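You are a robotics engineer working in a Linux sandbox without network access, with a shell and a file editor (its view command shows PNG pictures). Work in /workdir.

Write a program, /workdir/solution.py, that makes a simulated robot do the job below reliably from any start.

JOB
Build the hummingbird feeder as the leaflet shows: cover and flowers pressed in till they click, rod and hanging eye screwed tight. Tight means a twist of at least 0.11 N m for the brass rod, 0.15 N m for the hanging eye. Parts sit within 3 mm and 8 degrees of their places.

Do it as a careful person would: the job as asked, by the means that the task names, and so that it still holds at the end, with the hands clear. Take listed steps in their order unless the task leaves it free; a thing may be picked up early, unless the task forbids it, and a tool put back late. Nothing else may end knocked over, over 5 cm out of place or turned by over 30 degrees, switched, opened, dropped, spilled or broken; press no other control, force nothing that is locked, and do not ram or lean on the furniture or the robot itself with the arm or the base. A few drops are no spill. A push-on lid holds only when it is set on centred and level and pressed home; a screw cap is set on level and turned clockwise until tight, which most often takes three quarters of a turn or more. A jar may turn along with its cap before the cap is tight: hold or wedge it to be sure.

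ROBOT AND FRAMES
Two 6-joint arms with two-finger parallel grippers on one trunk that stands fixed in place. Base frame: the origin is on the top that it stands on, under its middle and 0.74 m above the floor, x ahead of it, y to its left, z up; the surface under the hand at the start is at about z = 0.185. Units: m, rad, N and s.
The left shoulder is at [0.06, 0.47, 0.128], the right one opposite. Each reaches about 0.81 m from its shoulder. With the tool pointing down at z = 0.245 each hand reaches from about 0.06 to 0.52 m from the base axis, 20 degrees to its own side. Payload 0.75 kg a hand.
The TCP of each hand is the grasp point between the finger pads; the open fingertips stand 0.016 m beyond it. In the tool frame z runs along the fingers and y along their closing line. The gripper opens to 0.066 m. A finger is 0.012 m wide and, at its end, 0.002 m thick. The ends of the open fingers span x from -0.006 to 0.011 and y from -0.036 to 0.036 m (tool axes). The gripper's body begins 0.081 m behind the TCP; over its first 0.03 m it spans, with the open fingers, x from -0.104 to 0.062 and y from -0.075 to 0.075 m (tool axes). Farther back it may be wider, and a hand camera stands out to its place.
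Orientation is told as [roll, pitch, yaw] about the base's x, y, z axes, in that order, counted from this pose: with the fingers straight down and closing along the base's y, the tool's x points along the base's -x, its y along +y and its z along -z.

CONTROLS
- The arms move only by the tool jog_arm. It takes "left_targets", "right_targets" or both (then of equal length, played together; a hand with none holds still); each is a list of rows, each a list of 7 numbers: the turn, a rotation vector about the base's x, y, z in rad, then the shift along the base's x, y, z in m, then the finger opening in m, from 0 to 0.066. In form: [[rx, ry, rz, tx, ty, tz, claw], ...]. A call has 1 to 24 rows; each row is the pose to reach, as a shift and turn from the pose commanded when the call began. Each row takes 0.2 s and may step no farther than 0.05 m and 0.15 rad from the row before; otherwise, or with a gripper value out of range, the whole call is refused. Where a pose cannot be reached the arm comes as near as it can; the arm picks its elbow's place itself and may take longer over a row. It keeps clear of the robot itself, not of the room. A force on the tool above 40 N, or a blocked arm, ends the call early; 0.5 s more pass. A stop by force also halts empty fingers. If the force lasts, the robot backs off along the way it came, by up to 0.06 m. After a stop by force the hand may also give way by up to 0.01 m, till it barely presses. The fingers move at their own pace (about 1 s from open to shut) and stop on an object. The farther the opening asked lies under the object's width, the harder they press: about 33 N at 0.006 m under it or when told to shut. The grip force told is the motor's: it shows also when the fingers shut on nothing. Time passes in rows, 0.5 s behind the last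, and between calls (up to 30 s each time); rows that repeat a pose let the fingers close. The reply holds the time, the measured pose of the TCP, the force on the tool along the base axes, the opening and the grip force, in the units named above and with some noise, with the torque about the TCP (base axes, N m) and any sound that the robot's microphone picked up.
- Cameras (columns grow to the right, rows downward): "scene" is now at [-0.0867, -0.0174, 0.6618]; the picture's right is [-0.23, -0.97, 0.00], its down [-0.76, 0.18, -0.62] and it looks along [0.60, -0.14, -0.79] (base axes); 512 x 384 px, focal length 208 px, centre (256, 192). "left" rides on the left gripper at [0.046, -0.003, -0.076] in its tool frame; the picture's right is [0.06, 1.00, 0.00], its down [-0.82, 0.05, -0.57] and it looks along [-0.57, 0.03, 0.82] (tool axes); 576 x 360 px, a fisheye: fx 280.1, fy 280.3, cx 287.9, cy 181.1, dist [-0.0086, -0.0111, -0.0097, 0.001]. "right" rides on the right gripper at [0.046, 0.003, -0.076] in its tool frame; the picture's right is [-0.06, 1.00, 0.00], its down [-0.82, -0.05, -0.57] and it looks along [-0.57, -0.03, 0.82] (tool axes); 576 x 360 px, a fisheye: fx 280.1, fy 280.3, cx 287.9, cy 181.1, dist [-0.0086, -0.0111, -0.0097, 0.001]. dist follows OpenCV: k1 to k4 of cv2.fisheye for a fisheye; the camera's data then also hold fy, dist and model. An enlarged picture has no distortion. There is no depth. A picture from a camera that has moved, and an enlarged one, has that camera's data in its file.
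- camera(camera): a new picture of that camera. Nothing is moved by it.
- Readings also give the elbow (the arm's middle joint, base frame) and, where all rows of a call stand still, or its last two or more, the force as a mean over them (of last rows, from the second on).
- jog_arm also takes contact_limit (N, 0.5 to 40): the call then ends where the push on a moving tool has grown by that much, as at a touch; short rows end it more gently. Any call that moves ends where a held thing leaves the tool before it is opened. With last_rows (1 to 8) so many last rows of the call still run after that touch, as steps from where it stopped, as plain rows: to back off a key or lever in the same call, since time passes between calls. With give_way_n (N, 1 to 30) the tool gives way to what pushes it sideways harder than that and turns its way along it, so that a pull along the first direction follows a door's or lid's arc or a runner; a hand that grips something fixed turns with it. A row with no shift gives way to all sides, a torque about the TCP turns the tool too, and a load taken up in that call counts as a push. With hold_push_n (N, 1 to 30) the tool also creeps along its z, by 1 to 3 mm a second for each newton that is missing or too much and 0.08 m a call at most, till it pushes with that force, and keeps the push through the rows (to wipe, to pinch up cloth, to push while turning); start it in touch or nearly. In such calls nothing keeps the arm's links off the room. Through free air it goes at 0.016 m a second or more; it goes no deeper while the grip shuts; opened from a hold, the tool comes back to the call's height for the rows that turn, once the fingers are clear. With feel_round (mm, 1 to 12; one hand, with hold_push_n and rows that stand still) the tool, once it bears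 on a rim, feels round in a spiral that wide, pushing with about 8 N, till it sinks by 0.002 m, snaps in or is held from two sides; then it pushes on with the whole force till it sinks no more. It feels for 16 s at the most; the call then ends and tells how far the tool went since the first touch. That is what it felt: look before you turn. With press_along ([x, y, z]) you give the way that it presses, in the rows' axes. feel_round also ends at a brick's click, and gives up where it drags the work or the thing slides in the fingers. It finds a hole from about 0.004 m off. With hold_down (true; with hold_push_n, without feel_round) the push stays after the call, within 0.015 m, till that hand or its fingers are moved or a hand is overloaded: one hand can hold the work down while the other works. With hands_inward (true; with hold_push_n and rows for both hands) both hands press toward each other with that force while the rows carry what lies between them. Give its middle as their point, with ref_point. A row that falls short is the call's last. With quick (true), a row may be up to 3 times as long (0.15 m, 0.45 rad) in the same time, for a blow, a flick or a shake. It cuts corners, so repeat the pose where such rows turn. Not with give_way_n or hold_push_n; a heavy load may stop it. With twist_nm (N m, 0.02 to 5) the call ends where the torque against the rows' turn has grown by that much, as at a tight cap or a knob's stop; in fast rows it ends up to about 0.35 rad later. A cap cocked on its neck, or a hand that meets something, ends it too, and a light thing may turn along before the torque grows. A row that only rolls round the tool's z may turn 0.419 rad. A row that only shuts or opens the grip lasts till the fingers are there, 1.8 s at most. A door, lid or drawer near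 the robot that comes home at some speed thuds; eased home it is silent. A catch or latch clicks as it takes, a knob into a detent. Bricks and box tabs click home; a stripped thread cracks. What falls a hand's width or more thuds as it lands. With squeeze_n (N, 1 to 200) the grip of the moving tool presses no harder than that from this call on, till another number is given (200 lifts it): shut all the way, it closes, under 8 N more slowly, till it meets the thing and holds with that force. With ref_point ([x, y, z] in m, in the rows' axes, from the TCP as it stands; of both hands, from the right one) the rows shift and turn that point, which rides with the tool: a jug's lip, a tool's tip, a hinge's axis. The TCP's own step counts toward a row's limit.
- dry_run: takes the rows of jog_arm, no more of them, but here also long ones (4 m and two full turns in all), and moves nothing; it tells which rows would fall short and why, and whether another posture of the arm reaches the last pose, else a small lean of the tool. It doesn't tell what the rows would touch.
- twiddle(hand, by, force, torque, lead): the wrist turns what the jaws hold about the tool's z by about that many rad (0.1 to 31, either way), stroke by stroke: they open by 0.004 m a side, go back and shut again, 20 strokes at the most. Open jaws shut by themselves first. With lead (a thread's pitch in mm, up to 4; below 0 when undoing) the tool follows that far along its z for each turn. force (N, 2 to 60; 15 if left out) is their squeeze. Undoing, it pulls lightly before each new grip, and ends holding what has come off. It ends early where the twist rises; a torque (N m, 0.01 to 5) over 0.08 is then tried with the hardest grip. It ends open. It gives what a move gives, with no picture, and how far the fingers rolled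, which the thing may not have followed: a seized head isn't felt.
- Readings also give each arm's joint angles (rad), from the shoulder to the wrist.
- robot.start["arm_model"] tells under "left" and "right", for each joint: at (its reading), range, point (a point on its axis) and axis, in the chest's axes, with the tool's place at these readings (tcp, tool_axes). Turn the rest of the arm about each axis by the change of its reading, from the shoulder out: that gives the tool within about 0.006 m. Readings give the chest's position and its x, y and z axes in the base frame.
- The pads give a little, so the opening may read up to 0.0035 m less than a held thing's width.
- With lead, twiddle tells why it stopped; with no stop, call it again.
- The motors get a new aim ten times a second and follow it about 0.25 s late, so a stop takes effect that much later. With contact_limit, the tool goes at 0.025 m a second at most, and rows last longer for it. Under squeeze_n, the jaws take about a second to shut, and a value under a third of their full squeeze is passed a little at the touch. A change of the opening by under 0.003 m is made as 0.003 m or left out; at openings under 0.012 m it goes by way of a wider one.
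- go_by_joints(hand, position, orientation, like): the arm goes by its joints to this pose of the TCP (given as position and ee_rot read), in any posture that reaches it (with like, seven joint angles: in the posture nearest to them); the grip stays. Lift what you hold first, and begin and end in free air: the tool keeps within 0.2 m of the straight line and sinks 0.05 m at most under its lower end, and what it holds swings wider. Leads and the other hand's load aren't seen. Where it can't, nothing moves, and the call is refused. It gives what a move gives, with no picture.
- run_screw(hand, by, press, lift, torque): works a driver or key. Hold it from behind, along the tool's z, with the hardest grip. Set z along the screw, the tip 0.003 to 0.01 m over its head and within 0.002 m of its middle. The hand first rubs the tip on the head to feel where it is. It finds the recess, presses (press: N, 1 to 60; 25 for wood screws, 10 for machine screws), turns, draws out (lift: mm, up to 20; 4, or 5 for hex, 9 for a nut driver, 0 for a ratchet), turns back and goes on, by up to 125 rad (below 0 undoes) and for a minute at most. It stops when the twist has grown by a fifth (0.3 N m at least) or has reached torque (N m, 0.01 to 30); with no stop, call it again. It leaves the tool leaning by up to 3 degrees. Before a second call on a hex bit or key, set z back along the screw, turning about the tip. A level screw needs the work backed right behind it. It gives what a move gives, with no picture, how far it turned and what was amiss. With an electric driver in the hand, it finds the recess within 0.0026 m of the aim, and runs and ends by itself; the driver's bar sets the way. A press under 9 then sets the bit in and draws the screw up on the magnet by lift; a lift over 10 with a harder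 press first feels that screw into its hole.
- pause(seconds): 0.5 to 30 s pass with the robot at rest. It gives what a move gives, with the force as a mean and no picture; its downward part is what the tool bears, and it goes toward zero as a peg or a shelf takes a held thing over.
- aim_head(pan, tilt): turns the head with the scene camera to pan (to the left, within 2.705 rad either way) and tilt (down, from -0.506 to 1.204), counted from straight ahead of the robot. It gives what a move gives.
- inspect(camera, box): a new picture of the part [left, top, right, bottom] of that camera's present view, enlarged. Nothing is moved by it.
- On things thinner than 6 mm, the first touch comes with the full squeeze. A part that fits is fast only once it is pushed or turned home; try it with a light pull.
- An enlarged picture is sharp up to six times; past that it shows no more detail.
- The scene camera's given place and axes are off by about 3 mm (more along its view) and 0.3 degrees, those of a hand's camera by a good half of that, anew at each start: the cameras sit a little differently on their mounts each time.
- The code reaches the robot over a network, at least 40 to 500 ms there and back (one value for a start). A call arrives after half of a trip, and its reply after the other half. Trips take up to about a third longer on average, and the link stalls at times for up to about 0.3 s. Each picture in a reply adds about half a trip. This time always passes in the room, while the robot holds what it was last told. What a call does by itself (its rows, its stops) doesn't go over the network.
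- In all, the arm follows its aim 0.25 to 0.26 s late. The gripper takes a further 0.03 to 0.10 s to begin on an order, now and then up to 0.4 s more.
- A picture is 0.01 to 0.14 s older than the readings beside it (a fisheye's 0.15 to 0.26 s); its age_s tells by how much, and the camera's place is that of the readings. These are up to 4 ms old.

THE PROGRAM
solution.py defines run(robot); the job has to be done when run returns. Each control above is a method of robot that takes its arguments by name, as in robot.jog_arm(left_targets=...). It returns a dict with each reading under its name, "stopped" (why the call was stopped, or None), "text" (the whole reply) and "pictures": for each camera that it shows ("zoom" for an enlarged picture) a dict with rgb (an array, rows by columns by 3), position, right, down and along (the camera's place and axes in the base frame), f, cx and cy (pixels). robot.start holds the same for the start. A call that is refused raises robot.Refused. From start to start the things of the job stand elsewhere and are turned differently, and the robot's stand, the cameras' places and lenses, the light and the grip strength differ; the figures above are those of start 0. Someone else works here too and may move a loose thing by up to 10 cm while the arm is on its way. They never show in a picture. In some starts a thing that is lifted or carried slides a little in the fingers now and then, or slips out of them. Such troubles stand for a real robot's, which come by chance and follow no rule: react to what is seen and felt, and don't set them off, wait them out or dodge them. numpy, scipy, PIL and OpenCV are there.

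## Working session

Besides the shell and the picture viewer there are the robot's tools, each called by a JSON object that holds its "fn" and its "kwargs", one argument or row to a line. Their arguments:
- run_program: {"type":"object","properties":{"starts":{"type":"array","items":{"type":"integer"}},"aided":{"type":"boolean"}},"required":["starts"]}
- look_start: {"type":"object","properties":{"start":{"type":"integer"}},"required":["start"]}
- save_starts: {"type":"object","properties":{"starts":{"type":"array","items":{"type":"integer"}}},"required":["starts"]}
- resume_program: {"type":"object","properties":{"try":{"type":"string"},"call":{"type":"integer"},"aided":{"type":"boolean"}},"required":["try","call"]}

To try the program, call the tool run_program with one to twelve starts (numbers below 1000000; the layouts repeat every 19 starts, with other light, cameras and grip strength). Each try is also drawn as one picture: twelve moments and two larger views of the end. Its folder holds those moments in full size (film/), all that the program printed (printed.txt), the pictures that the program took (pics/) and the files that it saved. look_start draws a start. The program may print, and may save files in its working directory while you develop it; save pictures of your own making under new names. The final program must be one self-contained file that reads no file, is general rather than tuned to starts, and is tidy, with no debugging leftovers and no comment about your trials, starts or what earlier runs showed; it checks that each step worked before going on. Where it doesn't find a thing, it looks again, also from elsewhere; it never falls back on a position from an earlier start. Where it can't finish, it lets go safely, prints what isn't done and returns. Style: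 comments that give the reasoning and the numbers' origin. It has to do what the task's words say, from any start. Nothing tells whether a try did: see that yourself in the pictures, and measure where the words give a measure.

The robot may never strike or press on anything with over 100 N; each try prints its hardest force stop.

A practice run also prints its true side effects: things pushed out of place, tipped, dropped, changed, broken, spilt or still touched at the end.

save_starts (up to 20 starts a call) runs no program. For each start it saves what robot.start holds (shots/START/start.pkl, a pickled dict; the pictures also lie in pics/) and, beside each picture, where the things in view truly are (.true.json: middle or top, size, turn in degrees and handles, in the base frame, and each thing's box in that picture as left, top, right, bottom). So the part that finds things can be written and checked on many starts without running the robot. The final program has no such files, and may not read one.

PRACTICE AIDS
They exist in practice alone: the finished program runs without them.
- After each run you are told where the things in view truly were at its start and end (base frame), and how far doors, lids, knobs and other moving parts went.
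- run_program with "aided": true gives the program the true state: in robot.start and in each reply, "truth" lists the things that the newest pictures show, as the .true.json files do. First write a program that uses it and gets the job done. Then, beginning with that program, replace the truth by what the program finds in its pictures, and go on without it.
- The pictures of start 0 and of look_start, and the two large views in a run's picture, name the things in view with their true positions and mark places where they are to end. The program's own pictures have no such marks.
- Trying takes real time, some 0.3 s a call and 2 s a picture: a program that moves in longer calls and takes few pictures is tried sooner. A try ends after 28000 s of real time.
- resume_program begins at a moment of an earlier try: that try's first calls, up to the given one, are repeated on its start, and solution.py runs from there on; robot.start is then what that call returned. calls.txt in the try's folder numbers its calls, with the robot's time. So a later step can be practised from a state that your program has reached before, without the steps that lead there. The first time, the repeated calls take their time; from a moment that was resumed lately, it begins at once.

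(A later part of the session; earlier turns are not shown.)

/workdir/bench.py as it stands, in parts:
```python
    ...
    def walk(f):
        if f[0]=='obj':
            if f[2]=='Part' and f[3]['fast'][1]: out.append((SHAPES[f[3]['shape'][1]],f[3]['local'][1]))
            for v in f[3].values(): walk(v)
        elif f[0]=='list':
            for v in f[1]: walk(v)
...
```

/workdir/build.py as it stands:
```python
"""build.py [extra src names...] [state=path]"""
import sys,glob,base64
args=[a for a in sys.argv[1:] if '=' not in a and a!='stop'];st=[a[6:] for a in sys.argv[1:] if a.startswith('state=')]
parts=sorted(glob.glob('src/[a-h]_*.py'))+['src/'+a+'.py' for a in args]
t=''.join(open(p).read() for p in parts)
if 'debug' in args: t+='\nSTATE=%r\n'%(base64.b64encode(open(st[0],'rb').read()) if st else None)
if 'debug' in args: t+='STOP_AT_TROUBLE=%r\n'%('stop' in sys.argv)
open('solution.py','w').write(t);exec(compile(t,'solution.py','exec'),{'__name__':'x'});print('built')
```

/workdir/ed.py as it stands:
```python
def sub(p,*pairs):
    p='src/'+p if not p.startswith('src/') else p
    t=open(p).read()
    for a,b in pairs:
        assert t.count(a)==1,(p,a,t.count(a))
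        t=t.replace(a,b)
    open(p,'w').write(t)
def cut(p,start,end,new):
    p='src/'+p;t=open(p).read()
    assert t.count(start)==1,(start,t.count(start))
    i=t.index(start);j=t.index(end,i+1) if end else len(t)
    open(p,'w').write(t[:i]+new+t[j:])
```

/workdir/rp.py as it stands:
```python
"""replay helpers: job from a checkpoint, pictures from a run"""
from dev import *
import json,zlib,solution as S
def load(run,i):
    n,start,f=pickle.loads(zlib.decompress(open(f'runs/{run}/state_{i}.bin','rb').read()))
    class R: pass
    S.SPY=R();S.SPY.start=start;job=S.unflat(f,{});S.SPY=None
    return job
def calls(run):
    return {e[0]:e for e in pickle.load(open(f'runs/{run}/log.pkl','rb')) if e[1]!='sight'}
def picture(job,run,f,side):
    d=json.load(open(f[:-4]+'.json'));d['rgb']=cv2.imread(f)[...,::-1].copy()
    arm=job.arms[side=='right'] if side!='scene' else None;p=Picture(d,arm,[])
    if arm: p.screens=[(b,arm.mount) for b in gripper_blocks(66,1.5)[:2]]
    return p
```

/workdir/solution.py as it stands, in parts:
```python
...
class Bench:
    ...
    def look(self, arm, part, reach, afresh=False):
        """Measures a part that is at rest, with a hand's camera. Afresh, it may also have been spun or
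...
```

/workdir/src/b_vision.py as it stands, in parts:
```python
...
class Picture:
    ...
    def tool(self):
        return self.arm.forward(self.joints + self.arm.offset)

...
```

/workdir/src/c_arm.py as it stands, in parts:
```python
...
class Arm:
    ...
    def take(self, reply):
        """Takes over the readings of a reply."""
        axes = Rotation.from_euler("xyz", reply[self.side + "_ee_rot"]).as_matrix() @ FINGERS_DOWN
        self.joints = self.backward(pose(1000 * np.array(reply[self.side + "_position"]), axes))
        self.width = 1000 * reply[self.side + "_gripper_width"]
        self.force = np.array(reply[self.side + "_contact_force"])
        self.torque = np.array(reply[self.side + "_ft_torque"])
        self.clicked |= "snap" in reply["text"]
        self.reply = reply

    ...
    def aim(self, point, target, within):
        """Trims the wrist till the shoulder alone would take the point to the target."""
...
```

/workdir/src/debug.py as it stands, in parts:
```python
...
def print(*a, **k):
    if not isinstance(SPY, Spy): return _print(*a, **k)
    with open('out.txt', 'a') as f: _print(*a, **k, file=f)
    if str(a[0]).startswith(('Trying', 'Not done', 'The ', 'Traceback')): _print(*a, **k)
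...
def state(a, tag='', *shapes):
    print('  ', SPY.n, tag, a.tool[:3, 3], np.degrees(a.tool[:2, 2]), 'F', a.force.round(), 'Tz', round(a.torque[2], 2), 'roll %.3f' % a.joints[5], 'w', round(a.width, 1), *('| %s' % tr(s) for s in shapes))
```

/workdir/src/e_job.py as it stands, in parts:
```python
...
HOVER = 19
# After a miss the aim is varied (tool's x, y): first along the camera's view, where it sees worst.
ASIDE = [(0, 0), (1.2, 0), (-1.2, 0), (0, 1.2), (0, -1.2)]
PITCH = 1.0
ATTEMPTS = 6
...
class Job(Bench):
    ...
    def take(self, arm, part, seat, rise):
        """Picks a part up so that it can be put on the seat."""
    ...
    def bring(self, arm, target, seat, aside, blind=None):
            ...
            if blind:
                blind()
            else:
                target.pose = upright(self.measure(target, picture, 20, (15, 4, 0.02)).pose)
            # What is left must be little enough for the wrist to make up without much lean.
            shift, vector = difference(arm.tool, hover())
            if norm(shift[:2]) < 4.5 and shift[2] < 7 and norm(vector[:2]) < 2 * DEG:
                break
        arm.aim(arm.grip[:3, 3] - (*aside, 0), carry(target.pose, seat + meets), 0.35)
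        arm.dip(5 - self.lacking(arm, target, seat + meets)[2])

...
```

```bash
cd /workdir && echo 34; sed -n '/^## 8 /,/^## 9 /p' runs/046_start34/out.txt | cut -c1-190 | head -70; echo 43;  sed -n '/^## 3 /,/^## 4 /p' runs/046_start43/out.txt | cut -c1-190 | head -20
```

```text
34
## 8 screw the rod tight call 368 t 571.1
 [371] sight_of cover by right m0.71 s0.76 at [ 421.1 -319.3   30.1] moved [-5.8 -2.1 -0.6] [-0.2 -0.3 -0.1]
   377 aim r tilt0 [ 422.  -319.4   94.7] [ 0.  -0.1] F [ 4.  1. -2.] Tz 0.01 roll -2.752 w 45.7 | 426 -319 6 y-107.0 t0
   384 roll r tilt1 [ 419.2 -321.3   93.4] [-0.5 -0.3] F [-2. -2. 15.] Tz 0.11 roll 2.540 w 20.7 | 422 -319 68 y132.0 t0 | 602 -362 5 y99.0 t0 | 422 -319 33 y47.0 t0
 [388] sight_of cover by right m0.67 s0.79 at [ 417.2 -320.5   30.6] moved [-3.9 -1.1  0.5] [ 0.  -0.3 -2.2]
   393 aim r tilt1 [ 417.5 -319.3  100.9] [-0.9  0.1] F [ 3.  1. -0.] Tz 0.01 roll -2.749 w 45.7 | 422 -319 6 y-109.0 t0
   395 aim r tilt1 [ 418.  -320.6   96.4] [-1.2 -0.5] F [ 0. -0. -2.] Tz 0.02 roll -2.745 w 45.7 | 422 -319 6 y-109.0 t0
   396 aim r tilt2 [ 417.7 -320.2   94.7] [-1.5 -0.5] F [-8. -5.  0.] Tz 0.0 roll -2.746 w 45.7 | 422 -319 6 y-109.0 t0
   402 roll r tilt2 [ 416.1 -318.9   92.5] [-1.9 -0.5] F [ 4.  4. 21.] Tz 0.13 roll 2.541 w 20.9 | 419 -316 68 y-169.0 t0 | 602 -362 5 y99.0 t0 | 419 -316 33 y43.0 t0
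 [406] sight_of cover by right m0.68 s0.75 at [ 414.  -317.4   30.4] moved [-3.2  3.  -0.2] [ 0.1 -0.2 -4.3]
   407 aim r tilt0 [ 414.7 -317.5   93.7] [ 0. -0.] F [18.  6. -0.] Tz 0.0 roll -2.743 w 45.9 | 419 -316 6 y-114.0 t0
   414 roll r tilt1 [ 410.9 -322.3   92.2] [-0.1 -0.7] F [ 5. -1. 15.] Tz 0.16 roll 2.539 w 20.7 | 414 -320 66 y-109.0 t0 | 602 -362 5 y99.0 t0 | 414 -320 33 y38.0 t0
 [418] sight_of cover by right m0.63 s0.76 at [ 409.4 -321.4   30.4] moved [-4.7 -4.  -0. ] [ 0.1 -0.2 -4.8]
   419 aim r tilt1 [ 409.6 -321.5   98.4] [-0.4 -0.8] F [ 2.  0. -1.] Tz 0.0 roll -2.746 w 45.7 | 414 -320 6 y-119.0 t0
   420 aim r tilt1 [ 409.5 -321.5   92.9] [-1.1 -1. ] F [-6. -2.  1.] Tz 0.02 roll -2.746 w 45.7 | 414 -320 6 y-119.0 t0
   425 roll r tilt2 [ 405.9 -319.    91.1] [-1.9 -1. ] F [-2.  0. 12.] Tz 0.1 roll 2.546 w 20.9 | 409 -316 66 y-48.0 t0 | 602 -362 5 y99.0 t0 | 409 -316 33 y30.0 t0
 [429] sight_of cover by right m0.63 s0.73 at [ 404.3 -317.1   30.5] moved [-5.   4.2  0.1] [-0.  -0.2 -7.8]
   430 aim r tilt0 [ 404.7 -316.8   92.2] [0.3 0.3] F [17.  6.  0.] Tz 0.1 roll -2.736 w 45.7 | 409 -316 6 y-126.0 t0
   438 roll r tilt0 [ 401.  -320.    90.1] [-0.2 -0.4] F [ 3. -1. 15.] Tz 0.18 roll 2.542 w 20.7 | 404 -318 66 y12.0 t0 | 601 -362 5 y99.0 t0 | 404 -318 33 y28.0 t0
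 [442] sight_of cover by right m0.67 s0.70 at [ 399.  -318.9   30.5] moved [-5.4 -1.7 -0.1] [ 0.1 -0.2 -1.4]
   444 aim r tilt1 [ 399.8 -318.    98.1] [-0.7 -0.3] F [-0. -0. -1.] Tz 0.02 roll -2.740 w 45.7 | 404 -318 6 y-128.0 t0
   446 aim r tilt2 [ 398.8 -318.3   92.1] [-1.8 -0.7] F [-5. -1. -4.] Tz -0.05 roll -2.741 w 45.7 | 404 -318 6 y-128.0 t0
   448 aim r tilt3 [ 398.5 -318.9   90.5] [-2.3 -1. ] F [-4. -2. -4.] Tz 0.0 roll -2.743 w 45.7 | 404 -318 6 y-128.0 t0
   454 roll r tilt2 [ 397.4 -314.    90.3] [-2.  -0.3] F [-3.  4.  6.] Tz 0.09 roll 2.543 w 20.9 | 401 -311 66 y73.0 t1 | 601 -362 5 y99.0 t0 | 400 -311 34 y18.0 t1
 [458] sight_of cover by right m0.19 s0.71 at [ 387.2 -315.3   30.2] moved [-11.7   3.6  -0.3] [-0.  -0.  -0.4]
Trying to screw the rod tight: the cover isn't where it should be.
!! recover cover call 458
## 8 screw the rod tight call 469 t 809.0
 [474] sight_of cover by right m0.67 s0.73 at [ 395.5 -311.7   30.2] moved [-5.1  3.5 -1.6] [ 0.  -0.2  0.6]
   475 aim r tilt0 [ 396.2 -312.1   90.2] [0.2 0.1] F [18.  6.  0.] Tz 0.07 roll -2.742 w 45.9 | 400 -311 6 y-139.0 t0
   482 roll r tilt0 [ 393.6 -314.3   88.7] [ 0.3 -0.2] F [ 8.  2. 16.] Tz 0.17 roll 2.546 w 20.7 | 396 -312 64 y133.0 t0 | 601 -362 5 y99.0 t0 | 396 -312 33 y17.0 t0
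 [486] sight_of cover by right m0.66 s0.67 at [ 391.8 -313.5   30.2] moved [-3.7 -1.8 -0. ] [ 0.2 -0.5 -0.7]
   491 aim r tilt1 [ 392.2 -313.4   95.6] [ 0.6 -0.9] F [-2. -2. -4.] Tz 0.0 roll -2.737 w 45.7 | 396 -312 6 y-139.0 t0
   492 aim r tilt1 [ 392.2 -312.8   91.7] [ 0.3 -1.3] F [-1. -2.  5.] Tz 0.03 roll -2.733 w 45.7 | 396 -312 6 y-139.0 t0
   493 aim r tilt1 [ 392.1 -312.9   91.5] [ 0.3 -1.3] F [-3. -2.  4.] Tz 0.03 roll -2.733 w 45.7 | 396 -312 6 y-139.0 t0
   494 aim r tilt1 [ 391.8 -312.8   90.1] [ 0.1 -1.3] F [-5. -3.  3.] Tz -0.01 roll -2.733 w 45.7 | 396 -312 6 y-139.0 t0
   [498] jog_arm stopped in row 11 (right hand): the torque grew by the amount asked; the command 
   498 roll=stopped in r r tilt1 [ 391.9 -313.    90.4] [-0.1 -1.2] F [3. 1. 4.] Tz -0.1 roll -1.760 w 20.9 | 394 -314 64 y82.0 t1 | 600 -362 5 y99.0 t0 | 395 -314 34 y16.0 t1
   [501] jog_arm stopped in row 3 (right hand): the torque grew by the amount asked; the commande 
   501 roll=stopped in r r tilt1 [ 391.3 -312.5   90.2] [-0.3 -1.1] F [2. 3. 1.] Tz -0.09 roll -1.699 w 20.9 | 393 -313 64 y78.0 t0 | 600 -362 5 y99.0 t0 | 394 -313 34 y17.0 t0
== 8 at call 504
## 9 put on the moat cup call 504 t 892.1
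43
## 3 press on the cover call 80 t 127.4
 [85] sight_of basin by left m0.83 s0.89 at [391.3   8.4   1.6] moved [-8.1  6.3 -0.3] [-0.1 -0.  -0. ]
 [86] sight_of basin by left m0.91 s0.79 at [391.3   8.6   0.5] moved [ 0. -0. -1.] [-0. -0. -0.]
 [87] sight_of perch ring by head m0.72 s0.53 at [400.9   6.6   7.2] moved [ 9.5 -2.   0. ] [-0.  -0.  -0.3]
 [90] sight_of cover by left m0.94 s0.94 at [423.  239.5   6.1] moved [0.2 0.3 0.1] [0.  0.  0.1]
 [93] sight_of cover by left m0.14 s0.78 at [417.  233.    6.3] moved [-6.  -6.5  0.2] [ 0.6  0.4 -0.1]
 [93] sight_of cover by left m0.18 s0.66 at [452.5 250.9  21.8] moved [29.5 11.4 15.7] [  2.6 -10.5  23.9]
Trying to press on the cover: the cover isn't where it should be.
!! recover cover call 93
## 3 press on the cover call 103 t 159.0
 [106] sight_of basin by left m0.89 s0.79 at [391.1   9.    0.8] moved [-0.2  0.4  0.3] [ 0.1  0.1 -0. ]
 [107] sight_of basin by left m0.89 s0.79 at [391.    8.8   0.8] moved [-0.1 -0.1 -0.1] [ 0.  0. -0.]
 [108] sight_of perch ring by head m0.74 s0.47 at [400.6   6.7   7.5] moved [ 9.5 -2.   0. ] [-0.  -0.  -0.2]
 [111] sight_of cover by left m0.94 s0.95 at [476.3 237.9   5.4] moved [-7.3  1.5 -2. ] [0.1 0.1 1.4]
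 [114] sight_of cover by left m0.91 s0.81 at [476.4 236.6   4.6] moved [-0.  -1.2 -0.8] [-0.2  0.  -0. ]
   117 aim l tilt8 [476.2 237.7  39.4] [ 5.2 -5.5] F [ 4. -2. -2.] Tz -0.01 roll 0.322 w 50.0 | 395 9 0 y56.0 t0
   118 aim l tilt8 [475.9 237.3  39.1] [ 5.2 -5.6] F [-1.  0.  5.] Tz -0.06 roll 0.322 w 50.0 | 395 9 0 y56.0 t0
   123 aim l tilt8 [475.4 237.3  39.2] [ 5.  -5.6] F [-1.  0. -0.] Tz -0.03 roll 0.321 w 50.0 | 395 9 0 y56.0 t0
   126 aim l tilt7 [475.6 237.5  38.4] [ 4.9 -5.5] F [-0.  0. -3.] Tz 0.05 roll 0.324 w 50.0 | 395 9 0 y56.0 t0
 [129] sight_of cover by left m0.95 s0.43 at [477.4 237.8  31.6] moved [ 0.4 -0.7 -0.4] [-0.4 -0.1  0.1]
```

```bash
cd /workdir && python3 - <<'E'
from rp import *
np.set_printoptions(precision=4)
run='046_start42';job=load(run,9);C=calls(run);a=job.arms[1]
print(a.shoulder,a.links,a.offset)
for n in range(444,461):
    e=C[n]
    if e[1]=='inspect': continue
    r=e[3];a.take(r);T=[t for t in r.get('truth',[]) if 'eye' in t['name']]
    print(n,e[1],len(e[2].get('right_targets',[])),a.joints,a.tool[:3,3].round(1),a.force,[(np.array(t['centre'])*1000,t.get('tilt')) for t in T])
E
grep -c "caught=False" runs/04[0-6]*/out.txt | grep -v ':0'
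```

```text
[  60. -470.  128.] [305.90529580247545, 300.0248323055943, 199.71394543196027] [ 0.0006 -0.0095 -0.0127 -0.0016  0.026  -0.0007]
444 jog_arm 11 [ 1.7391  1.7713  1.825   0.006   1.4372 -0.0247] [  16.6 -220.8  213.8] [ 2.5 -9.7 -7.9] [(array([  19., -221.,  208.]), 3)]
445 go_by_joints 0 [ 1.7468  1.7719  1.8245  0.0033  1.4383 -0.0166] [  15.2 -221.2  214.1] [ 2.5 -4.8 -4.4] [(array([  18., -221.,  208.]), 3)]
447 jog_arm 2 [ 1.7474  1.7713  1.8218  0.0034  1.4433 -0.018 ] [  15.1 -221.6  214.7] [ 1.6 -6.3 -8.7] [(array([  18., -221.,  209.]), 3)]
448 jog_arm 2 [ 1.7513  1.7715  1.822  -0.0009  1.4384 -0.0136] [  14.9 -220.7  214.8] [-0.3  1.  -0.5] [(array([  18., -220.,  209.]), 3)]
449 jog_arm 7 [ 1.7488  1.6909  1.8182  0.0001  1.4385 -0.0172] [  14.  -213.7  195.2] [  1.2 -11.    8.5] [(array([  17., -213.,  189.]), 6)]
450 jog_arm 3 [ 1.7463  1.682   1.8124  0.002   1.4405 -0.02  ] [  14.  -212.1  194.6] [  0.8 -12.9  11.3] [(array([  16., -210.,  189.]), 11)]
451 jog_arm 7 [1.7342 1.684  1.8139 0.0126 1.4391 0.4706] [  15.1 -212.1  194.7] [ 0.2 11.5  7.6] [(array([  19., -211.,  189.]), 11)]
452 jog_arm 4 [1.7336 1.7236 1.8148 0.0127 1.4384 0.4718] [  15.7 -215.   204.8] [-1.1  4.7 -6.1] [(array([  20., -213.,  199.]), 9)]
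454 jog_arm 5 [ 1.7473  1.7767  1.8318 -0.0018  1.4267  0.0534] [  16.  -220.7  213.2] [-0.2 11.1  4.5] [(array([  19., -219.,  207.]), 6)]
456 jog_arm 3 [ 1.741   1.8932  1.931   0.0104  1.283  -0.0068] [  15.7 -223.3  214.1] [-3.3 10.8  5.6] [(array([  18., -221.,  209.]), 4)]
458 jog_arm 2 [ 1.7413  1.8949  1.9311  0.0108  1.2957 -0.0085] [  16.  -225.9  213.9] [ 2.8 -6.3 -8.4] [(array([  18., -223.,  208.]), 3)]
459 jog_arm 2 [ 1.7435  1.8943  1.9304  0.0118  1.2887 -0.0048] [  15.  -224.5  214.3] [-1.5  1.5  1.7] [(array([  17., -222.,  209.]), 3)]
460 jog_arm 6 [ 1.7423  1.8151  1.9264  0.015   1.2915 -0.0068] [  13.6 -218.2  195.5] [  0.4 -14.4   4.5] [(array([  16., -216.,  190.]), 1)]
runs/045_start20/out.txt:1
runs/046_start42/out.txt:4
```

```bash
cd /workdir && python3 - <<'E'
from ed import *
sub('src/e_job.py',
 ('''# After a miss the aim is varied (tool's x, y): first along the camera's view, where it sees worst.
ASIDE = [(0, 0), (1.2, 0), (-1.2, 0), (0, 1.2), (0, -1.2)]''',
  '''# After a miss the aim is varied (tool's x, y): first along the camera's view, where it sees worst.
# The steps are about what a bore's chamfer takes up; every second attempt at a step doubles them.
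ASIDE = 1.2 * np.array([(0, 0, 0), (1, 0, 0), (-1, 0, 0), (0, 1, 0), (0, -1, 0)])'''),
 ('arm.aim(arm.grip[:3, 3] - (*aside, 0), carry','arm.aim(arm.grip[:3, 3] - aside * (1 + self.attempt % 2), carry'))
E
grep -n "== 6 at" runs/046_start24/out.txt; echo "DROPS = {'brass rod': 0.3, 'moat cup': 0.4, 'hanging eye': 0.3}" > src/dropB.py; python3 build.py debug full drop dropB state=runs/046_start24/state_6.bin
```

```text
100:== 6 at call 224
built
```

{"fn": "resume_program", "kwargs": {
  "try": "046_start24",
  "call": 224,
  "aided": true
}}

```text
start 24: the program ran to its end; ended at 1325 s after 522 calls; force stops 0; side effects: none; picture: runs/047_start24/film.png
truly, at the start (base frame, m): nectar basin middle [0.489, -0.014, 0.033], turned 44.0 degrees; perch ring middle [0.427, -0.27, 0.02], turned 86.0 degrees; ant moat cup middle [0.596, -0.222, 0.018], turned 86.0 degrees; feeder cover middle [0.425, 0.24, 0.02], turned 90.0 degrees; flower port middle [0.585, 0.181, 0.019], turned 90.0 degrees; flower port middle [0.585, 0.241, 0.019], turned 90.0 degrees; flower port middle [0.517, 0.389, 0.012], turned 97.0 degrees; brass rod middle [0.593, -0.294, 0.057], turned 86.0 degrees; hanging eye middle [0.589, -0.354, 0.029], turned 86.0 degrees; breakfast plate middle [0.255, -0.78, 0.196], turned 180.0 degrees; blender speed dial middle [0.102, -0.8, 0.27], turned to 0.0 degrees (shut 0.0, open 120.0); feeder leaflet middle [0.18, -0.01, 0.133], turned 90.0 degrees; flower tray middle [0.465, 0.24, 0.009], turned 90.0 degrees; blender middle [0.01, -0.8, 0.26], turned 90.0 degrees; berry bowl middle [0.295, -0.985, 0.208], turned 180.0 degrees
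truly, at the end (base frame, m): nectar basin middle [0.422, -0.275, 0.038], turned 23.0 degrees; perch ring middle [0.422, -0.276, 0.026], turned 81.0 degrees; ant moat cup middle [0.422, -0.275, 0.146], turned 77.0 degrees; feeder cover middle [0.422, -0.275, 0.048], turned 57.0 degrees; flower port middle [0.462, -0.302, 0.049], turned 16.0 degrees; flower port middle [0.425, -0.227, 0.049], turned 16.0 degrees; flower port middle [0.379, -0.297, 0.049], turned -20.0 degrees; brass rod middle [0.422, -0.275, 0.115], turned 176.0 degrees; hanging eye middle [0.422, -0.275, 0.183], turned -154.0 degrees; perch tray middle [0.476, -0.274, 0.007], turned 86.0 degrees; breakfast plate middle [0.255, -0.78, 0.196], turned 180.0 degrees; flower tray middle [0.464, 0.241, 0.009], turned 90.0 degrees
truly, parts that move: blender speed dial turns from 0 (shut) to 120 (open) degrees: 0 at the start, 0 to 0 on the way, 0 at the end
Trying to set the rod on: the held thing left the tool (test).
Trying to put on the moat cup: the held thing left the tool (test).
Trying to set the eye on: the held thing left the tool (test).
The feeder is built.
```

```bash
cd /workdir; grep -E "^(##|!!| search|   true|Trying)|grasp" runs/047_start24/out.txt | cut -c1-170
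```

```text
## 7 set the rod on call 224 t 315.6
   238 grasp r tilt14 [395.3   6.   83.8] [ 7.3 12. ] F [  2.   2. -12.] Tz 0.01 roll -0.158 w 32.2 | 395 14 48 y90.0 t1
   258 grasp r tilt8 [ 595.9 -296.6   63. ] [7.3 2.1] F [  0.   0. -10.] Tz 0.01 roll 0.006 w 20.5 | 595 -293 32 y86.0 t1
!! DROP ('brass rod', 0) from [ 573.1 -286.1   48.7] call 261
   true brass rod [ 571.  -282.     5.5] yaw 93.0 tilt 0
Trying to set the rod on: the held thing left the tool (test).
!! recover None call 261
 search 277  [] 11s
 search 284  [] 5s
 search 284 fallen [] 72s
 search 288  [] 6s
 search 288 fallen [('brass rod', array([ 609., -287.,   13.]), 93)] 42s
## 7 set the rod on call 288 t 454.0
   299 grasp r tilt12 [ 617.5 -283.9   58.4] [9.7 6.1] F [  0.   0. -10.] Tz -0.03 roll -0.330 w 20.8 | 649 -260 -8 y124.0 t92
   323 grasp r tilt41 [ 405.2 -464.5   51.4] [-37.8  -0.3] F [ -1.   0. -10.] Tz -0.03 roll -0.040 w 20.8 | 428 -463 -12 y91.0 t92
   348 grasp r tilt7 [391.    3.7  57.7] [4.3 5. ] F [  1.   0. -10.] Tz 0.01 roll 0.050 w 20.8 | 390 12 26 y-160.0 t2
## 8 screw the rod tight call 363 t 601.8
## 9 put on the moat cup call 488 t 859.3
   508 grasp r tilt15 [ 594.9 -229.5   59.6] [12.7  7.6] F [-0. -1. -9.] Tz 0.01 roll -0.152 w 46.5 | 597 -225 34 y85.0 t0
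!! DROP ('moat cup', 0) from [ 596.  -229.5  154.2] call 511
   true ant moat cup [ 584. -203.    5.] yaw 79.0 tilt 0
Trying to put on the moat cup: the held thing left the tool (test).
!! recover None call 511
 search 521  [('moat cup', array([ 586., -206.,   -1.]), 0)] 4s
## 9 put on the moat cup call 521 t 904.9
   533 grasp r tilt15 [ 581.6 -209.1   61.2] [12.6  7. ] F [ 4.  1. -8.] Tz -0.08 roll -0.100 w 45.6 | 583 -204 36 y78.0 t0
## 10 set the eye on call 546 t 944.6
   559 grasp r tilt0 [ 590.6 -358.3   57.8] [-0.  -0.3] F [  2.  -1. -10.] Tz 0.01 roll -1.330 w 21.1 | 589 -354 33 y85.0 t0
!! DROP ('hanging eye', 0) from [ 593.4 -356.6  121.6] call 562
   true hanging eye [ 558. -230.   -8.] yaw -176.0 tilt 90
Trying to set the eye on: the held thing left the tool (test).
!! recover None call 562
 search 572  [] 10s
 search 579  [] 7s
 search 579 fallen [('hanging eye', array([ 560., -254.,   13.]), 90)] 73s
## 10 set the eye on call 579 t 1002.8
   590 grasp r tilt44 [ 556.1 -235.6   55.6] [ 15.9 -36.8] F [-0. -1. -8.] Tz 0.22 roll -0.821 w 21.1 | 556 -230 18 y-177.0 t90
   611 grasp r tilt7 [391.2   3.2  55.2] [6.2 3.4] F [ -0.   1. -10.] Tz 0.0 roll 0.411 w 21.1 | 391 10 28 y-149.0 t0
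## 11 screw the eye tight call 623 t 1108.2
```

```bash
cd /workdir && python3 - <<'E'
t=open('src/a_core.py').read()
if not t.startswith('"""'):
    t='''"""Builds the hummingbird feeder in the leaflet's order: perch ring over the basin, cover pressed on,
three flowers pressed in, rod screwed tight, moat cup on its collar, eye screwed tight.

Each part is found by fitting its edges to enlarged pictures. The arms' readings are some degrees off,
so a held part and its seat are measured by the same hand camera, and the error drops out. Push fits are
checked by their click, threads by a light pull and by the twist, loose parts by a look. A step that
fails is tried again, after a new search for whatever was moved or has slipped away.
"""
'''+t
    open('src/a_core.py','w').write(t)
E
python3 build.py && awk 'length>120' solution.py; wc solution.py; python3 -m pyflakes solution.py 2>&1 | head; python3 - <<'E'
import ast,re,collections
t=open('/workdir/solution.py').read();tree=ast.parse(t)
uses=collections.Counter()
for n in ast.walk(tree):
    if isinstance(n,ast.Name) and isinstance(n.ctx,ast.Load): uses[n.id]+=1
    if isinstance(n,ast.Attribute) and isinstance(n.ctx,ast.Load): uses[n.attr]+=1
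for n in ast.walk(tree):
    if isinstance(n,(ast.FunctionDef,ast.ClassDef)) and not uses[n.name] and not n.name.startswith('__'): print('unused def',n.name)
    if isinstance(n,ast.Name) and isinstance(n.ctx,ast.Store) and not uses[n.id] and n.id!='_': print('unused name',n.id,n.lineno)
    if isinstance(n,ast.Attribute) and isinstance(n.ctx,ast.Store) and not uses[n.attr]: print('unused attr',n.attr,n.lineno)
    if isinstance(n,ast.FunctionDef):
        names={m.id for m in ast.walk(n) if isinstance(m,ast.Name) and isinstance(m.ctx,ast.Load)}
        for a in n.args.args:
            if a.arg not in names and a.arg!='self': print('unused arg',n.name,a.arg)
        for m in ast.walk(n):
            if isinstance(m,ast.Name) and isinstance(m.ctx,ast.Store) and m.id not in names and m.id!='_': print('unused local',n.name,m.id)
E
grep -nE "open\(|truth|start [0-9]|trial|run [0-9]" solution.py
```

```text
built
 1716 11453 90351 solution.py
python3.13: No module named pyflakes
unused def run
unused attr torque 638
```

```bash
cd /workdir && python3 - <<'E'
from ed import *
sub('src/c_arm.py',('''        self.torque = np.array(reply[self.side + "_ft_torque"])
''',''))
sub('src/debug.py',("round(a.torque[2], 2)","round(a.reply[a.side + '_ft_torque'][2], 2)"))
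E
python3 build.py && cp -r src src_048 && cp solution.py tmp/solution_048.py && md5sum solution.py
```

```text
built
3563008c1dd4b71f9665d6fa05e24572  solution.py
```

{"fn": "run_program", "kwargs": {
  "starts": [100,101,102,103,104,105,106,107,108,109,110,113]
}}

```text
start 100: the program ran to its end; ended at 1003 s after 553 calls; force stops 0; side effects: none; picture: runs/048_start100/film.png
truly, at the start (base frame, m): nectar basin middle [0.489, -0.014, 0.033], turned 44.0 degrees; perch ring middle [0.427, -0.27, 0.02], turned 86.0 degrees; ant moat cup middle [0.596, -0.222, 0.018], turned 86.0 degrees; feeder cover middle [0.425, 0.24, 0.02], turned 90.0 degrees; flower port middle [0.585, 0.181, 0.019], turned 90.0 degrees; flower port middle [0.585, 0.241, 0.019], turned 90.0 degrees; flower port middle [0.517, 0.389, 0.012], turned 97.0 degrees; brass rod middle [0.593, -0.294, 0.057], turned 86.0 degrees; hanging eye middle [0.589, -0.354, 0.029], turned 86.0 degrees; breakfast plate middle [0.255, -0.78, 0.196], turned 180.0 degrees; blender speed dial middle [0.102, -0.8, 0.27], turned to 0.0 degrees (shut 0.0, open 120.0); feeder leaflet middle [0.18, -0.01, 0.133], turned 90.0 degrees; blender middle [0.01, -0.8, 0.26], turned 90.0 degrees; flower tray middle [0.465, 0.24, 0.009], turned 90.0 degrees; berry bowl middle [0.295, -0.985, 0.208], turned 180.0 degrees
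truly, at the end (base frame, m): nectar basin middle [0.422, -0.267, 0.038], turned 21.0 degrees; perch ring middle [0.422, -0.268, 0.026], turned 73.0 degrees; ant moat cup middle [0.422, -0.267, 0.146], turned 83.0 degrees; feeder cover middle [0.422, -0.267, 0.048], turned 56.0 degrees; flower port middle [0.461, -0.294, 0.049], turned 16.0 degrees; flower port middle [0.425, -0.219, 0.049], turned 8.0 degrees; flower port middle [0.379, -0.288, 0.049], turned -25.0 degrees; brass rod middle [0.422, -0.267, 0.115], turned 92.0 degrees; hanging eye middle [0.422, -0.267, 0.183], turned 12.0 degrees; breakfast plate middle [0.255, -0.78, 0.196], turned 180.0 degrees; perch tray middle [0.476, -0.274, 0.007], turned 86.0 degrees; flower tray middle [0.464, 0.241, 0.009], turned 90.0 degrees
truly, parts that move: blender speed dial turns from 0 (shut) to 120 (open) degrees: 0 at the start, 0 to 0 on the way, 0 at the end
The feeder is built.

start 101: the program ran to its end; ended at 923 s after 587 calls; force stops 0; side effects: none; picture: runs/048_start101/film.png
truly, at the start (base frame, m): nectar basin middle [0.532, -0.008, 0.033], turned 102.0 degrees; perch ring middle [0.415, -0.245, 0.02], turned 90.0 degrees; ant moat cup middle [0.58, -0.186, 0.018], turned 90.0 degrees; feeder cover middle [0.422, 0.24, 0.02], turned 91.0 degrees; flower port middle [0.583, 0.184, 0.019], turned 91.0 degrees; flower port middle [0.582, 0.244, 0.019], turned 91.0 degrees; flower port middle [0.574, 0.34, 0.017], turned 48.0 degrees; brass rod middle [0.583, -0.258, 0.057], turned 90.0 degrees; hanging eye middle [0.582, -0.318, 0.029], turned 90.0 degrees; feeder leaflet middle [0.18, -0.01, 0.133], turned 90.0 degrees; flower tray middle [0.462, 0.241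, 0.009], turned 91.0 degrees; perch tray middle [0.465, -0.245, 0.007], turned 90.0 degrees
truly, at the end (base frame, m): nectar basin middle [0.412, -0.245, 0.038], turned 80.0 degrees; perch ring middle [0.412, -0.246, 0.026], turned 71.0 degrees; ant moat cup middle [0.413, -0.245, 0.146], turned 76.0 degrees; feeder cover middle [0.412, -0.245, 0.048], turned 59.0 degrees; flower port middle [0.453, -0.27, 0.049], turned 19.0 degrees; flower port middle [0.413, -0.197, 0.049], turned 19.0 degrees; flower port middle [0.37, -0.268, 0.049], turned -34.0 degrees; brass rod middle [0.412, -0.245, 0.115], turned 109.0 degrees; hanging eye middle [0.412, -0.245, 0.183], turned 12.0 degrees; breakfast plate middle [0.255, -0.78, 0.196], turned 180.0 degrees; perch tray middle [0.464, -0.245, 0.007], turned 89.0 degrees; flower tray middle [0.462, 0.241, 0.009], turned 91.0 degrees
The feeder is built.

start 102: the simulator could not run this start; take another

start 103: the program ran to its end; ended at 914 s after 578 calls; force stops 0; side effects: none; picture: runs/048_start103/film.png
truly, at the start (base frame, m): nectar basin middle [0.498, -0.035, 0.033], turned -171.0 degrees; perch ring middle [0.42, -0.27, 0.02], turned 91.0 degrees; ant moat cup middle [0.583, -0.206, 0.018], turned 91.0 degrees; feeder cover middle [0.435, 0.245, 0.02], turned 90.0 degrees; flower port middle [0.595, 0.185, 0.019], turned 90.0 degrees; flower port middle [0.595, 0.245, 0.019], turned 90.0 degrees; flower port middle [0.524, 0.387, 0.012], turned -161.0 degrees; brass rod middle [0.588, -0.278, 0.057], turned 91.0 degrees; hanging eye middle [0.589, -0.338, 0.029], turned 91.0 degrees; breakfast plate middle [0.255, -0.78, 0.196], turned 180.0 degrees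; flower tray middle [0.475, 0.245, 0.009], turned 90.0 degrees; berry bowl middle [0.295, -0.985, 0.208], turned 180.0 degrees; feeder leaflet middle [0.179, -0.003, 0.133], turned 88.0 degrees
truly, at the end (base frame, m): nectar basin middle [0.423, -0.27, 0.038], turned 169.0 degrees; perch ring middle [0.424, -0.271, 0.026], turned 84.0 degrees; ant moat cup middle [0.423, -0.271, 0.146], turned 91.0 degrees; feeder cover middle [0.423, -0.27, 0.048], turned 59.0 degrees; flower port middle [0.465, -0.295, 0.049], turned 28.0 degrees; flower port middle [0.424, -0.222, 0.049], turned 19.0 degrees; flower port middle [0.381, -0.293, 0.049], turned 89.0 degrees; brass rod middle [0.423, -0.27, 0.115], turned 100.0 degrees; hanging eye middle [0.423, -0.27, 0.183], turned 16.0 degrees; breakfast plate middle [0.255, -0.78, 0.196], turned 180.0 degrees; perch tray middle [0.471, -0.269, 0.007], turned 91.0 degrees; flower tray middle [0.474, 0.245, 0.009], turned 90.0 degrees
The feeder is built.

start 104: the program ran to its end; ended at 1027 s after 540 calls; force stops 0; side effects: none; picture: runs/048_start104/film.png
truly, at the start (base frame, m): nectar basin middle [0.564, 0.014, 0.033], turned -180.0 degrees; perch ring middle [0.41, -0.254, 0.02], turned 89.0 degrees; ant moat cup middle [0.576, -0.197, 0.018], turned 89.0 degrees; feeder cover middle [0.432, 0.267, 0.02], turned 93.0 degrees; flower port middle [0.595, 0.216, 0.019], turned 93.0 degrees; flower port middle [0.592, 0.276, 0.019], turned 93.0 degrees; brass rod middle [0.578, -0.269, 0.057], turned 89.0 degrees; hanging eye middle [0.577, -0.329, 0.029], turned 89.0 degrees; breakfast plate middle [0.255, -0.733, 0.196], turned 180.0 degrees; feeder leaflet middle [0.179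, 0.052, 0.133], turned 90.0 degrees; berry bowl middle [0.295, -0.935, 0.208], turned 180.0 degrees; flower tray middle [0.472, 0.269, 0.009], turned 93.0 degrees
truly, at the end (base frame, m): nectar basin middle [0.413, -0.258, 0.038], turned 128.0 degrees; perch ring middle [0.414, -0.258, 0.026], turned 54.0 degrees; ant moat cup middle [0.413, -0.257, 0.146], turned 88.0 degrees; feeder cover middle [0.413, -0.258, 0.048], turned 57.0 degrees; flower port middle [0.453, -0.284, 0.049], turned 16.0 degrees; flower port middle [0.415, -0.21, 0.049], turned -14.0 degrees; flower port middle [0.37, -0.28, 0.049], turned 156.0 degrees; brass rod middle [0.413, -0.258, 0.115], turned 108.0 degrees; hanging eye middle [0.413, -0.258, 0.183], turned 26.0 degrees; breakfast plate middle [0.255, -0.733, 0.196], turned 180.0 degrees; perch tray middle [0.46, -0.255, 0.007], turned 89.0 degrees; flower tray middle [0.472, 0.269, 0.009], turned 93.0 degrees
The feeder is built.

start 105: the simulator could not run this start; take another

start 106: the program ran to its end; ended at 1017 s after 612 calls; force stops 0; side effects: none; picture: runs/048_start106/film.png
truly, at the start (base frame, m): nectar basin middle [0.572, -0.097, 0.033], turned -11.0 degrees; perch ring middle [0.421, -0.345, 0.02], turned 92.0 degrees; ant moat cup middle [0.584, -0.28, 0.018], turned 92.0 degrees; feeder cover middle [0.422, 0.202, 0.02], turned 88.0 degrees; flower port middle [0.58, 0.137, 0.019], turned 88.0 degrees; flower port middle [0.582, 0.197, 0.019], turned 88.0 degrees; flower port middle [0.577, 0.289, 0.017], turned -145.0 degrees; brass rod middle [0.589, -0.352, 0.057], turned 92.0 degrees; hanging eye middle [0.591, -0.412, 0.029], turned 92.0 degrees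; breakfast plate middle [0.255, -0.83, 0.196], turned 180.0 degrees; feeder leaflet middle [0.178, 0.032, 0.133], turned 90.0 degrees; flower tray middle [0.462, 0.201, 0.009], turned 88.0 degrees; berry bowl middle [0.295, -1.035, 0.208], turned 180.0 degrees
truly, at the end (base frame, m): nectar basin middle [0.433, -0.352, 0.038], turned -50.0 degrees; perch ring middle [0.432, -0.353, 0.026], turned 78.0 degrees; ant moat cup middle [0.434, -0.352, 0.146], turned 87.0 degrees; feeder cover middle [0.433, -0.352, 0.048], turned 26.0 degrees; flower port middle [0.454, -0.395, 0.049], turned 56.0 degrees; flower port middle [0.46, -0.312, 0.049], turned -33.0 degrees; flower port middle [0.385, -0.349, 0.049], turned 76.0 degrees; brass rod middle [0.433, -0.352, 0.115], turned 66.0 degrees; hanging eye middle [0.433, -0.352, 0.183], turned 5.0 degrees; perch tray middle [0.472, -0.344, 0.007], turned 92.0 degrees; flower tray middle [0.462, 0.201, 0.009], turned 88.0 degrees
The feeder is built.

start 107: the program ran to its end; ended at 1064 s after 585 calls; force stops 0; side effects: none; picture: runs/048_start107/film.png
truly, at the start (base frame, m): nectar basin middle [0.468, 0.004, 0.033], turned 79.0 degrees; perch ring middle [0.414, -0.249, 0.02], turned 89.0 degrees; ant moat cup middle [0.58, -0.191, 0.018], turned 89.0 degrees; feeder cover middle [0.434, 0.258, 0.02], turned 89.0 degrees; flower port middle [0.592, 0.194, 0.019], turned 89.0 degrees; flower port middle [0.593, 0.254, 0.019], turned 89.0 degrees; flower port middle [0.538, 0.352, 0.017], turned -88.0 degrees; brass rod middle [0.582, -0.263, 0.057], turned 89.0 degrees; hanging eye middle [0.581, -0.323, 0.029], turned 89.0 degrees; breakfast plate middle [0.255, -0.78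, 0.196], turned 180.0 degrees; feeder leaflet middle [0.182, -0.035, 0.133], turned 90.0 degrees; flower tray middle [0.474, 0.257, 0.009], turned 89.0 degrees; berry bowl middle [0.295, -0.985, 0.208], turned 180.0 degrees
truly, at the end (base frame, m): nectar basin middle [0.418, -0.25, 0.038], turned 40.0 degrees; perch ring middle [0.419, -0.251, 0.026], turned 34.0 degrees; ant moat cup middle [0.418, -0.249, 0.146], turned 88.0 degrees; feeder cover middle [0.418, -0.25, 0.048], turned 60.0 degrees; flower port middle [0.459, -0.274, 0.049], turned 19.0 degrees; flower port middle [0.418, -0.202, 0.049], turned 11.0 degrees; flower port middle [0.376, -0.273, 0.049], turned 160.0 degrees; brass rod middle [0.418, -0.25, 0.115], turned 110.0 degrees; hanging eye middle [0.418, -0.25, 0.183], turned 17.0 degrees; breakfast plate middle [0.255, -0.78, 0.196], turned 180.0 degrees; perch tray middle [0.466, -0.249, 0.007], turned 89.0 degrees; flower tray middle [0.474, 0.257, 0.009], turned 89.0 degrees
The feeder is built.

start 108: the program ran to its end; ended at 924 s after 542 calls; force stops 0; side effects: none; picture: runs/048_start108/film.png
truly, at the start (base frame, m): nectar basin middle [0.474, -0.035, 0.033], turned 106.0 degrees; perch ring middle [0.444, -0.293, 0.02], turned 92.0 degrees; ant moat cup middle [0.607, -0.229, 0.018], turned 92.0 degrees; feeder cover middle [0.431, 0.253, 0.02], turned 88.0 degrees; flower port middle [0.589, 0.188, 0.019], turned 88.0 degrees; flower port middle [0.591, 0.248, 0.019], turned 88.0 degrees; flower port middle [0.539, 0.339, 0.017], turned 107.0 degrees; brass rod middle [0.612, -0.3, 0.057], turned 92.0 degrees; hanging eye middle [0.614, -0.36, 0.029], turned 92.0 degrees; breakfast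 plate middle [0.255, -0.78, 0.196], turned 180.0 degrees; berry bowl middle [0.295, -0.985, 0.208], turned 180.0 degrees
truly, at the end (base frame, m): nectar basin middle [0.449, -0.295, 0.038], turned 55.0 degrees; perch ring middle [0.45, -0.295, 0.026], turned 47.0 degrees; ant moat cup middle [0.449, -0.295, 0.146], turned 80.0 degrees; feeder cover middle [0.449, -0.295, 0.048], turned 39.0 degrees; flower port middle [0.48, -0.333, 0.049], turned 9.0 degrees; flower port middle [0.466, -0.251, 0.049], turned -40.0 degrees; flower port middle [0.402, -0.303, 0.049], turned 11.0 degrees; brass rod middle [0.449, -0.295, 0.115], turned 89.0 degrees; hanging eye middle [0.449, -0.295, 0.183], turned -1.0 degrees; breakfast plate middle [0.255, -0.78, 0.196], turned 180.0 degrees; perch tray middle [0.495, -0.292, 0.007], turned 91.0 degrees; flower tray middle [0.471, 0.252, 0.009], turned 88.0 degrees; feeder leaflet middle [0.2, -0.105, 0.133], turned 89.0 degrees
The feeder is built.

start 109: the program ran to its end; ended at 918 s after 601 calls; force stops 0; side effects: none; picture: runs/048_start109/film.png
truly, at the start (base frame, m): nectar basin middle [0.518, -0.029, 0.033], turned -31.0 degrees; perch ring middle [0.435, -0.292, 0.02], turned 93.0 degrees; ant moat cup middle [0.596, -0.223, 0.018], turned 93.0 degrees; feeder cover middle [0.42, 0.258, 0.02], turned 90.0 degrees; flower port middle [0.58, 0.198, 0.019], turned 90.0 degrees; flower port middle [0.58, 0.258, 0.019], turned 90.0 degrees; flower port middle [0.523, 0.33, 0.017], turned -87.0 degrees; brass rod middle [0.604, -0.294, 0.057], turned 93.0 degrees; hanging eye middle [0.607, -0.354, 0.029], turned 93.0 degrees; breakfast plate middle [0.255, -0.78, 0.196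], turned 180.0 degrees; flower tray middle [0.46, 0.258, 0.009], turned 90.0 degrees; feeder leaflet middle [0.178, 0.063, 0.133], turned 88.0 degrees; blender middle [0.01, -0.8, 0.26], turned 90.0 degrees; berry bowl middle [0.295, -0.985, 0.208], turned 180.0 degrees
truly, at the end (base frame, m): nectar basin middle [0.432, -0.286, 0.038], turned -55.0 degrees; perch ring middle [0.432, -0.286, 0.026], turned 70.0 degrees; ant moat cup middle [0.432, -0.286, 0.146], turned 110.0 degrees; feeder cover middle [0.432, -0.286, 0.048], turned 59.0 degrees; flower port middle [0.473, -0.31, 0.049], turned 19.0 degrees; flower port middle [0.433, -0.238, 0.049], turned 2.0 degrees; flower port middle [0.39, -0.309, 0.049], turned 149.0 degrees; brass rod middle [0.432, -0.286, 0.115], turned 102.0 degrees; hanging eye middle [0.432, -0.286, 0.183], turned 13.0 degrees; perch tray middle [0.485, -0.289, 0.007], turned 93.0 degrees; breakfast plate middle [0.255, -0.78, 0.196], turned 180.0 degrees; flower tray middle [0.46, 0.258, 0.009], turned 90.0 degrees
Trying to put on the moat cup: the moat cup isn't where it should be.
The feeder is built.

start 110: the program ran to its end; ended at 1150 s after 657 calls; force stops 0; side effects: none; picture: runs/048_start110/film.png
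truly, at the start (base frame, m): nectar basin middle [0.518, -0.047, 0.033], turned -76.0 degrees; perch ring middle [0.425, -0.317, 0.02], turned 99.0 degrees; ant moat cup middle [0.579, -0.232, 0.018], turned 99.0 degrees; feeder cover middle [0.433, 0.203, 0.02], turned 93.0 degrees; flower port middle [0.596, 0.151, 0.019], turned 93.0 degrees; flower port middle [0.593, 0.211, 0.019], turned 93.0 degrees; flower port middle [0.624, 0.39, 0.012], turned -9.0 degrees; brass rod middle [0.593, -0.302, 0.057], turned 99.0 degrees; hanging eye middle [0.602, -0.362, 0.029], turned 99.0 degrees; feeder leaflet middle [0.18, -0.01, 0.133], turned 90.0 degrees; flower tray middle [0.473, 0.205, 0.009], turned 93.0 degrees; perch tray middle [0.474, -0.309, 0.007], turned 99.0 degrees
truly, at the end (base frame, m): nectar basin middle [0.421, -0.316, 0.038], turned -108.0 degrees; perch ring middle [0.42, -0.315, 0.026], turned 84.0 degrees; ant moat cup middle [0.421, -0.317, 0.146], turned 81.0 degrees; feeder cover middle [0.421, -0.316, 0.048], turned 47.0 degrees; flower port middle [0.456, -0.349, 0.049], turned 77.0 degrees; flower port middle [0.432, -0.269, 0.049], turned -2.0 degrees; flower port middle [0.375, -0.33, 0.049], turned -154.0 degrees; brass rod middle [0.421, -0.316, 0.115], turned 96.0 degrees; hanging eye middle [0.421, -0.316, 0.183], turned -5.0 degrees; perch tray middle [0.475, -0.31, 0.007], turned 99.0 degrees; breakfast plate middle [0.255, -0.78, 0.196], turned 180.0 degrees; flower tray middle [0.473, 0.205, 0.009], turned 93.0 degrees
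Trying to put on the moat cup: the moat cup isn't where it should be.
The feeder is built.

start 113: the program ran to its end; ended at 917 s after 564 calls; force stops 0; side effects: none; picture: runs/048_start113/film.png
truly, at the start (base frame, m): nectar basin middle [0.476, 0.061, 0.033], turned 12.0 degrees; perch ring middle [0.418, -0.22, 0.02], turned 86.0 degrees; ant moat cup middle [0.587, -0.172, 0.018], turned 86.0 degrees; feeder cover middle [0.425, 0.292, 0.02], turned 92.0 degrees; flower port middle [0.587, 0.237, 0.019], turned 92.0 degrees; flower port middle [0.585, 0.297, 0.019], turned 92.0 degrees; flower port middle [0.545, 0.374, 0.017], turned 158.0 degrees; brass rod middle [0.585, -0.244, 0.057], turned 86.0 degrees; hanging eye middle [0.58, -0.304, 0.029], turned 86.0 degrees; feeder leaflet middle [0.18, -0.031, 0.133], turned 90.0 degrees; perch tray middle [0.468, -0.224, 0.007], turned 86.0 degrees; flower tray middle [0.465, 0.294, 0.009], turned 92.0 degrees
truly, at the end (base frame, m): nectar basin middle [0.414, -0.223, 0.038], turned -31.0 degrees; perch ring middle [0.415, -0.224, 0.026], turned 51.0 degrees; ant moat cup middle [0.415, -0.223, 0.146], turned 94.0 degrees; feeder cover middle [0.414, -0.223, 0.048], turned 68.0 degrees; flower port middle [0.459, -0.241, 0.049], turned 29.0 degrees; flower port middle [0.407, -0.176, 0.049], turned 18.0 degrees; flower port middle [0.377, -0.253, 0.049], turned 48.0 degrees; brass rod middle [0.414, -0.223, 0.115], turned 94.0 degrees; hanging eye middle [0.414, -0.223, 0.183], turned 24.0 degrees; breakfast plate middle [0.255, -0.73, 0.196], turned 180.0 degrees; flower tray middle [0.465, 0.294, 0.009], turned 92.0 degrees; perch tray middle [0.468, -0.223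, 0.007], turned 86.0 degrees
The feeder is built.
```

```bash
cd /workdir; md5sum solution.py; ls runs/048_start109 | head -20; cat runs/048_start109/printed.txt; head -5 runs/048_start109/calls.txt | cut -c1-250; grep -n -iE "snap|torque|stop|crack|thud" runs/048_start109/calls.txt | cut -c1-220 | head -20; ls runs/048_start109/pics | wc -l
```

```text
3563008c1dd4b71f9665d6fa05e24572  solution.py
calls.txt
film
film.png
pics
printed.txt
solution.py
Trying to put on the moat cup: the moat cup isn't where it should be.
The feeder is built.
1 1.1 s go_by_joints
2 3.5 s jog_arm
3 4.3 s go_by_joints
4 5.1 s go_by_joints
5 7.1 s jog_arm
178
```

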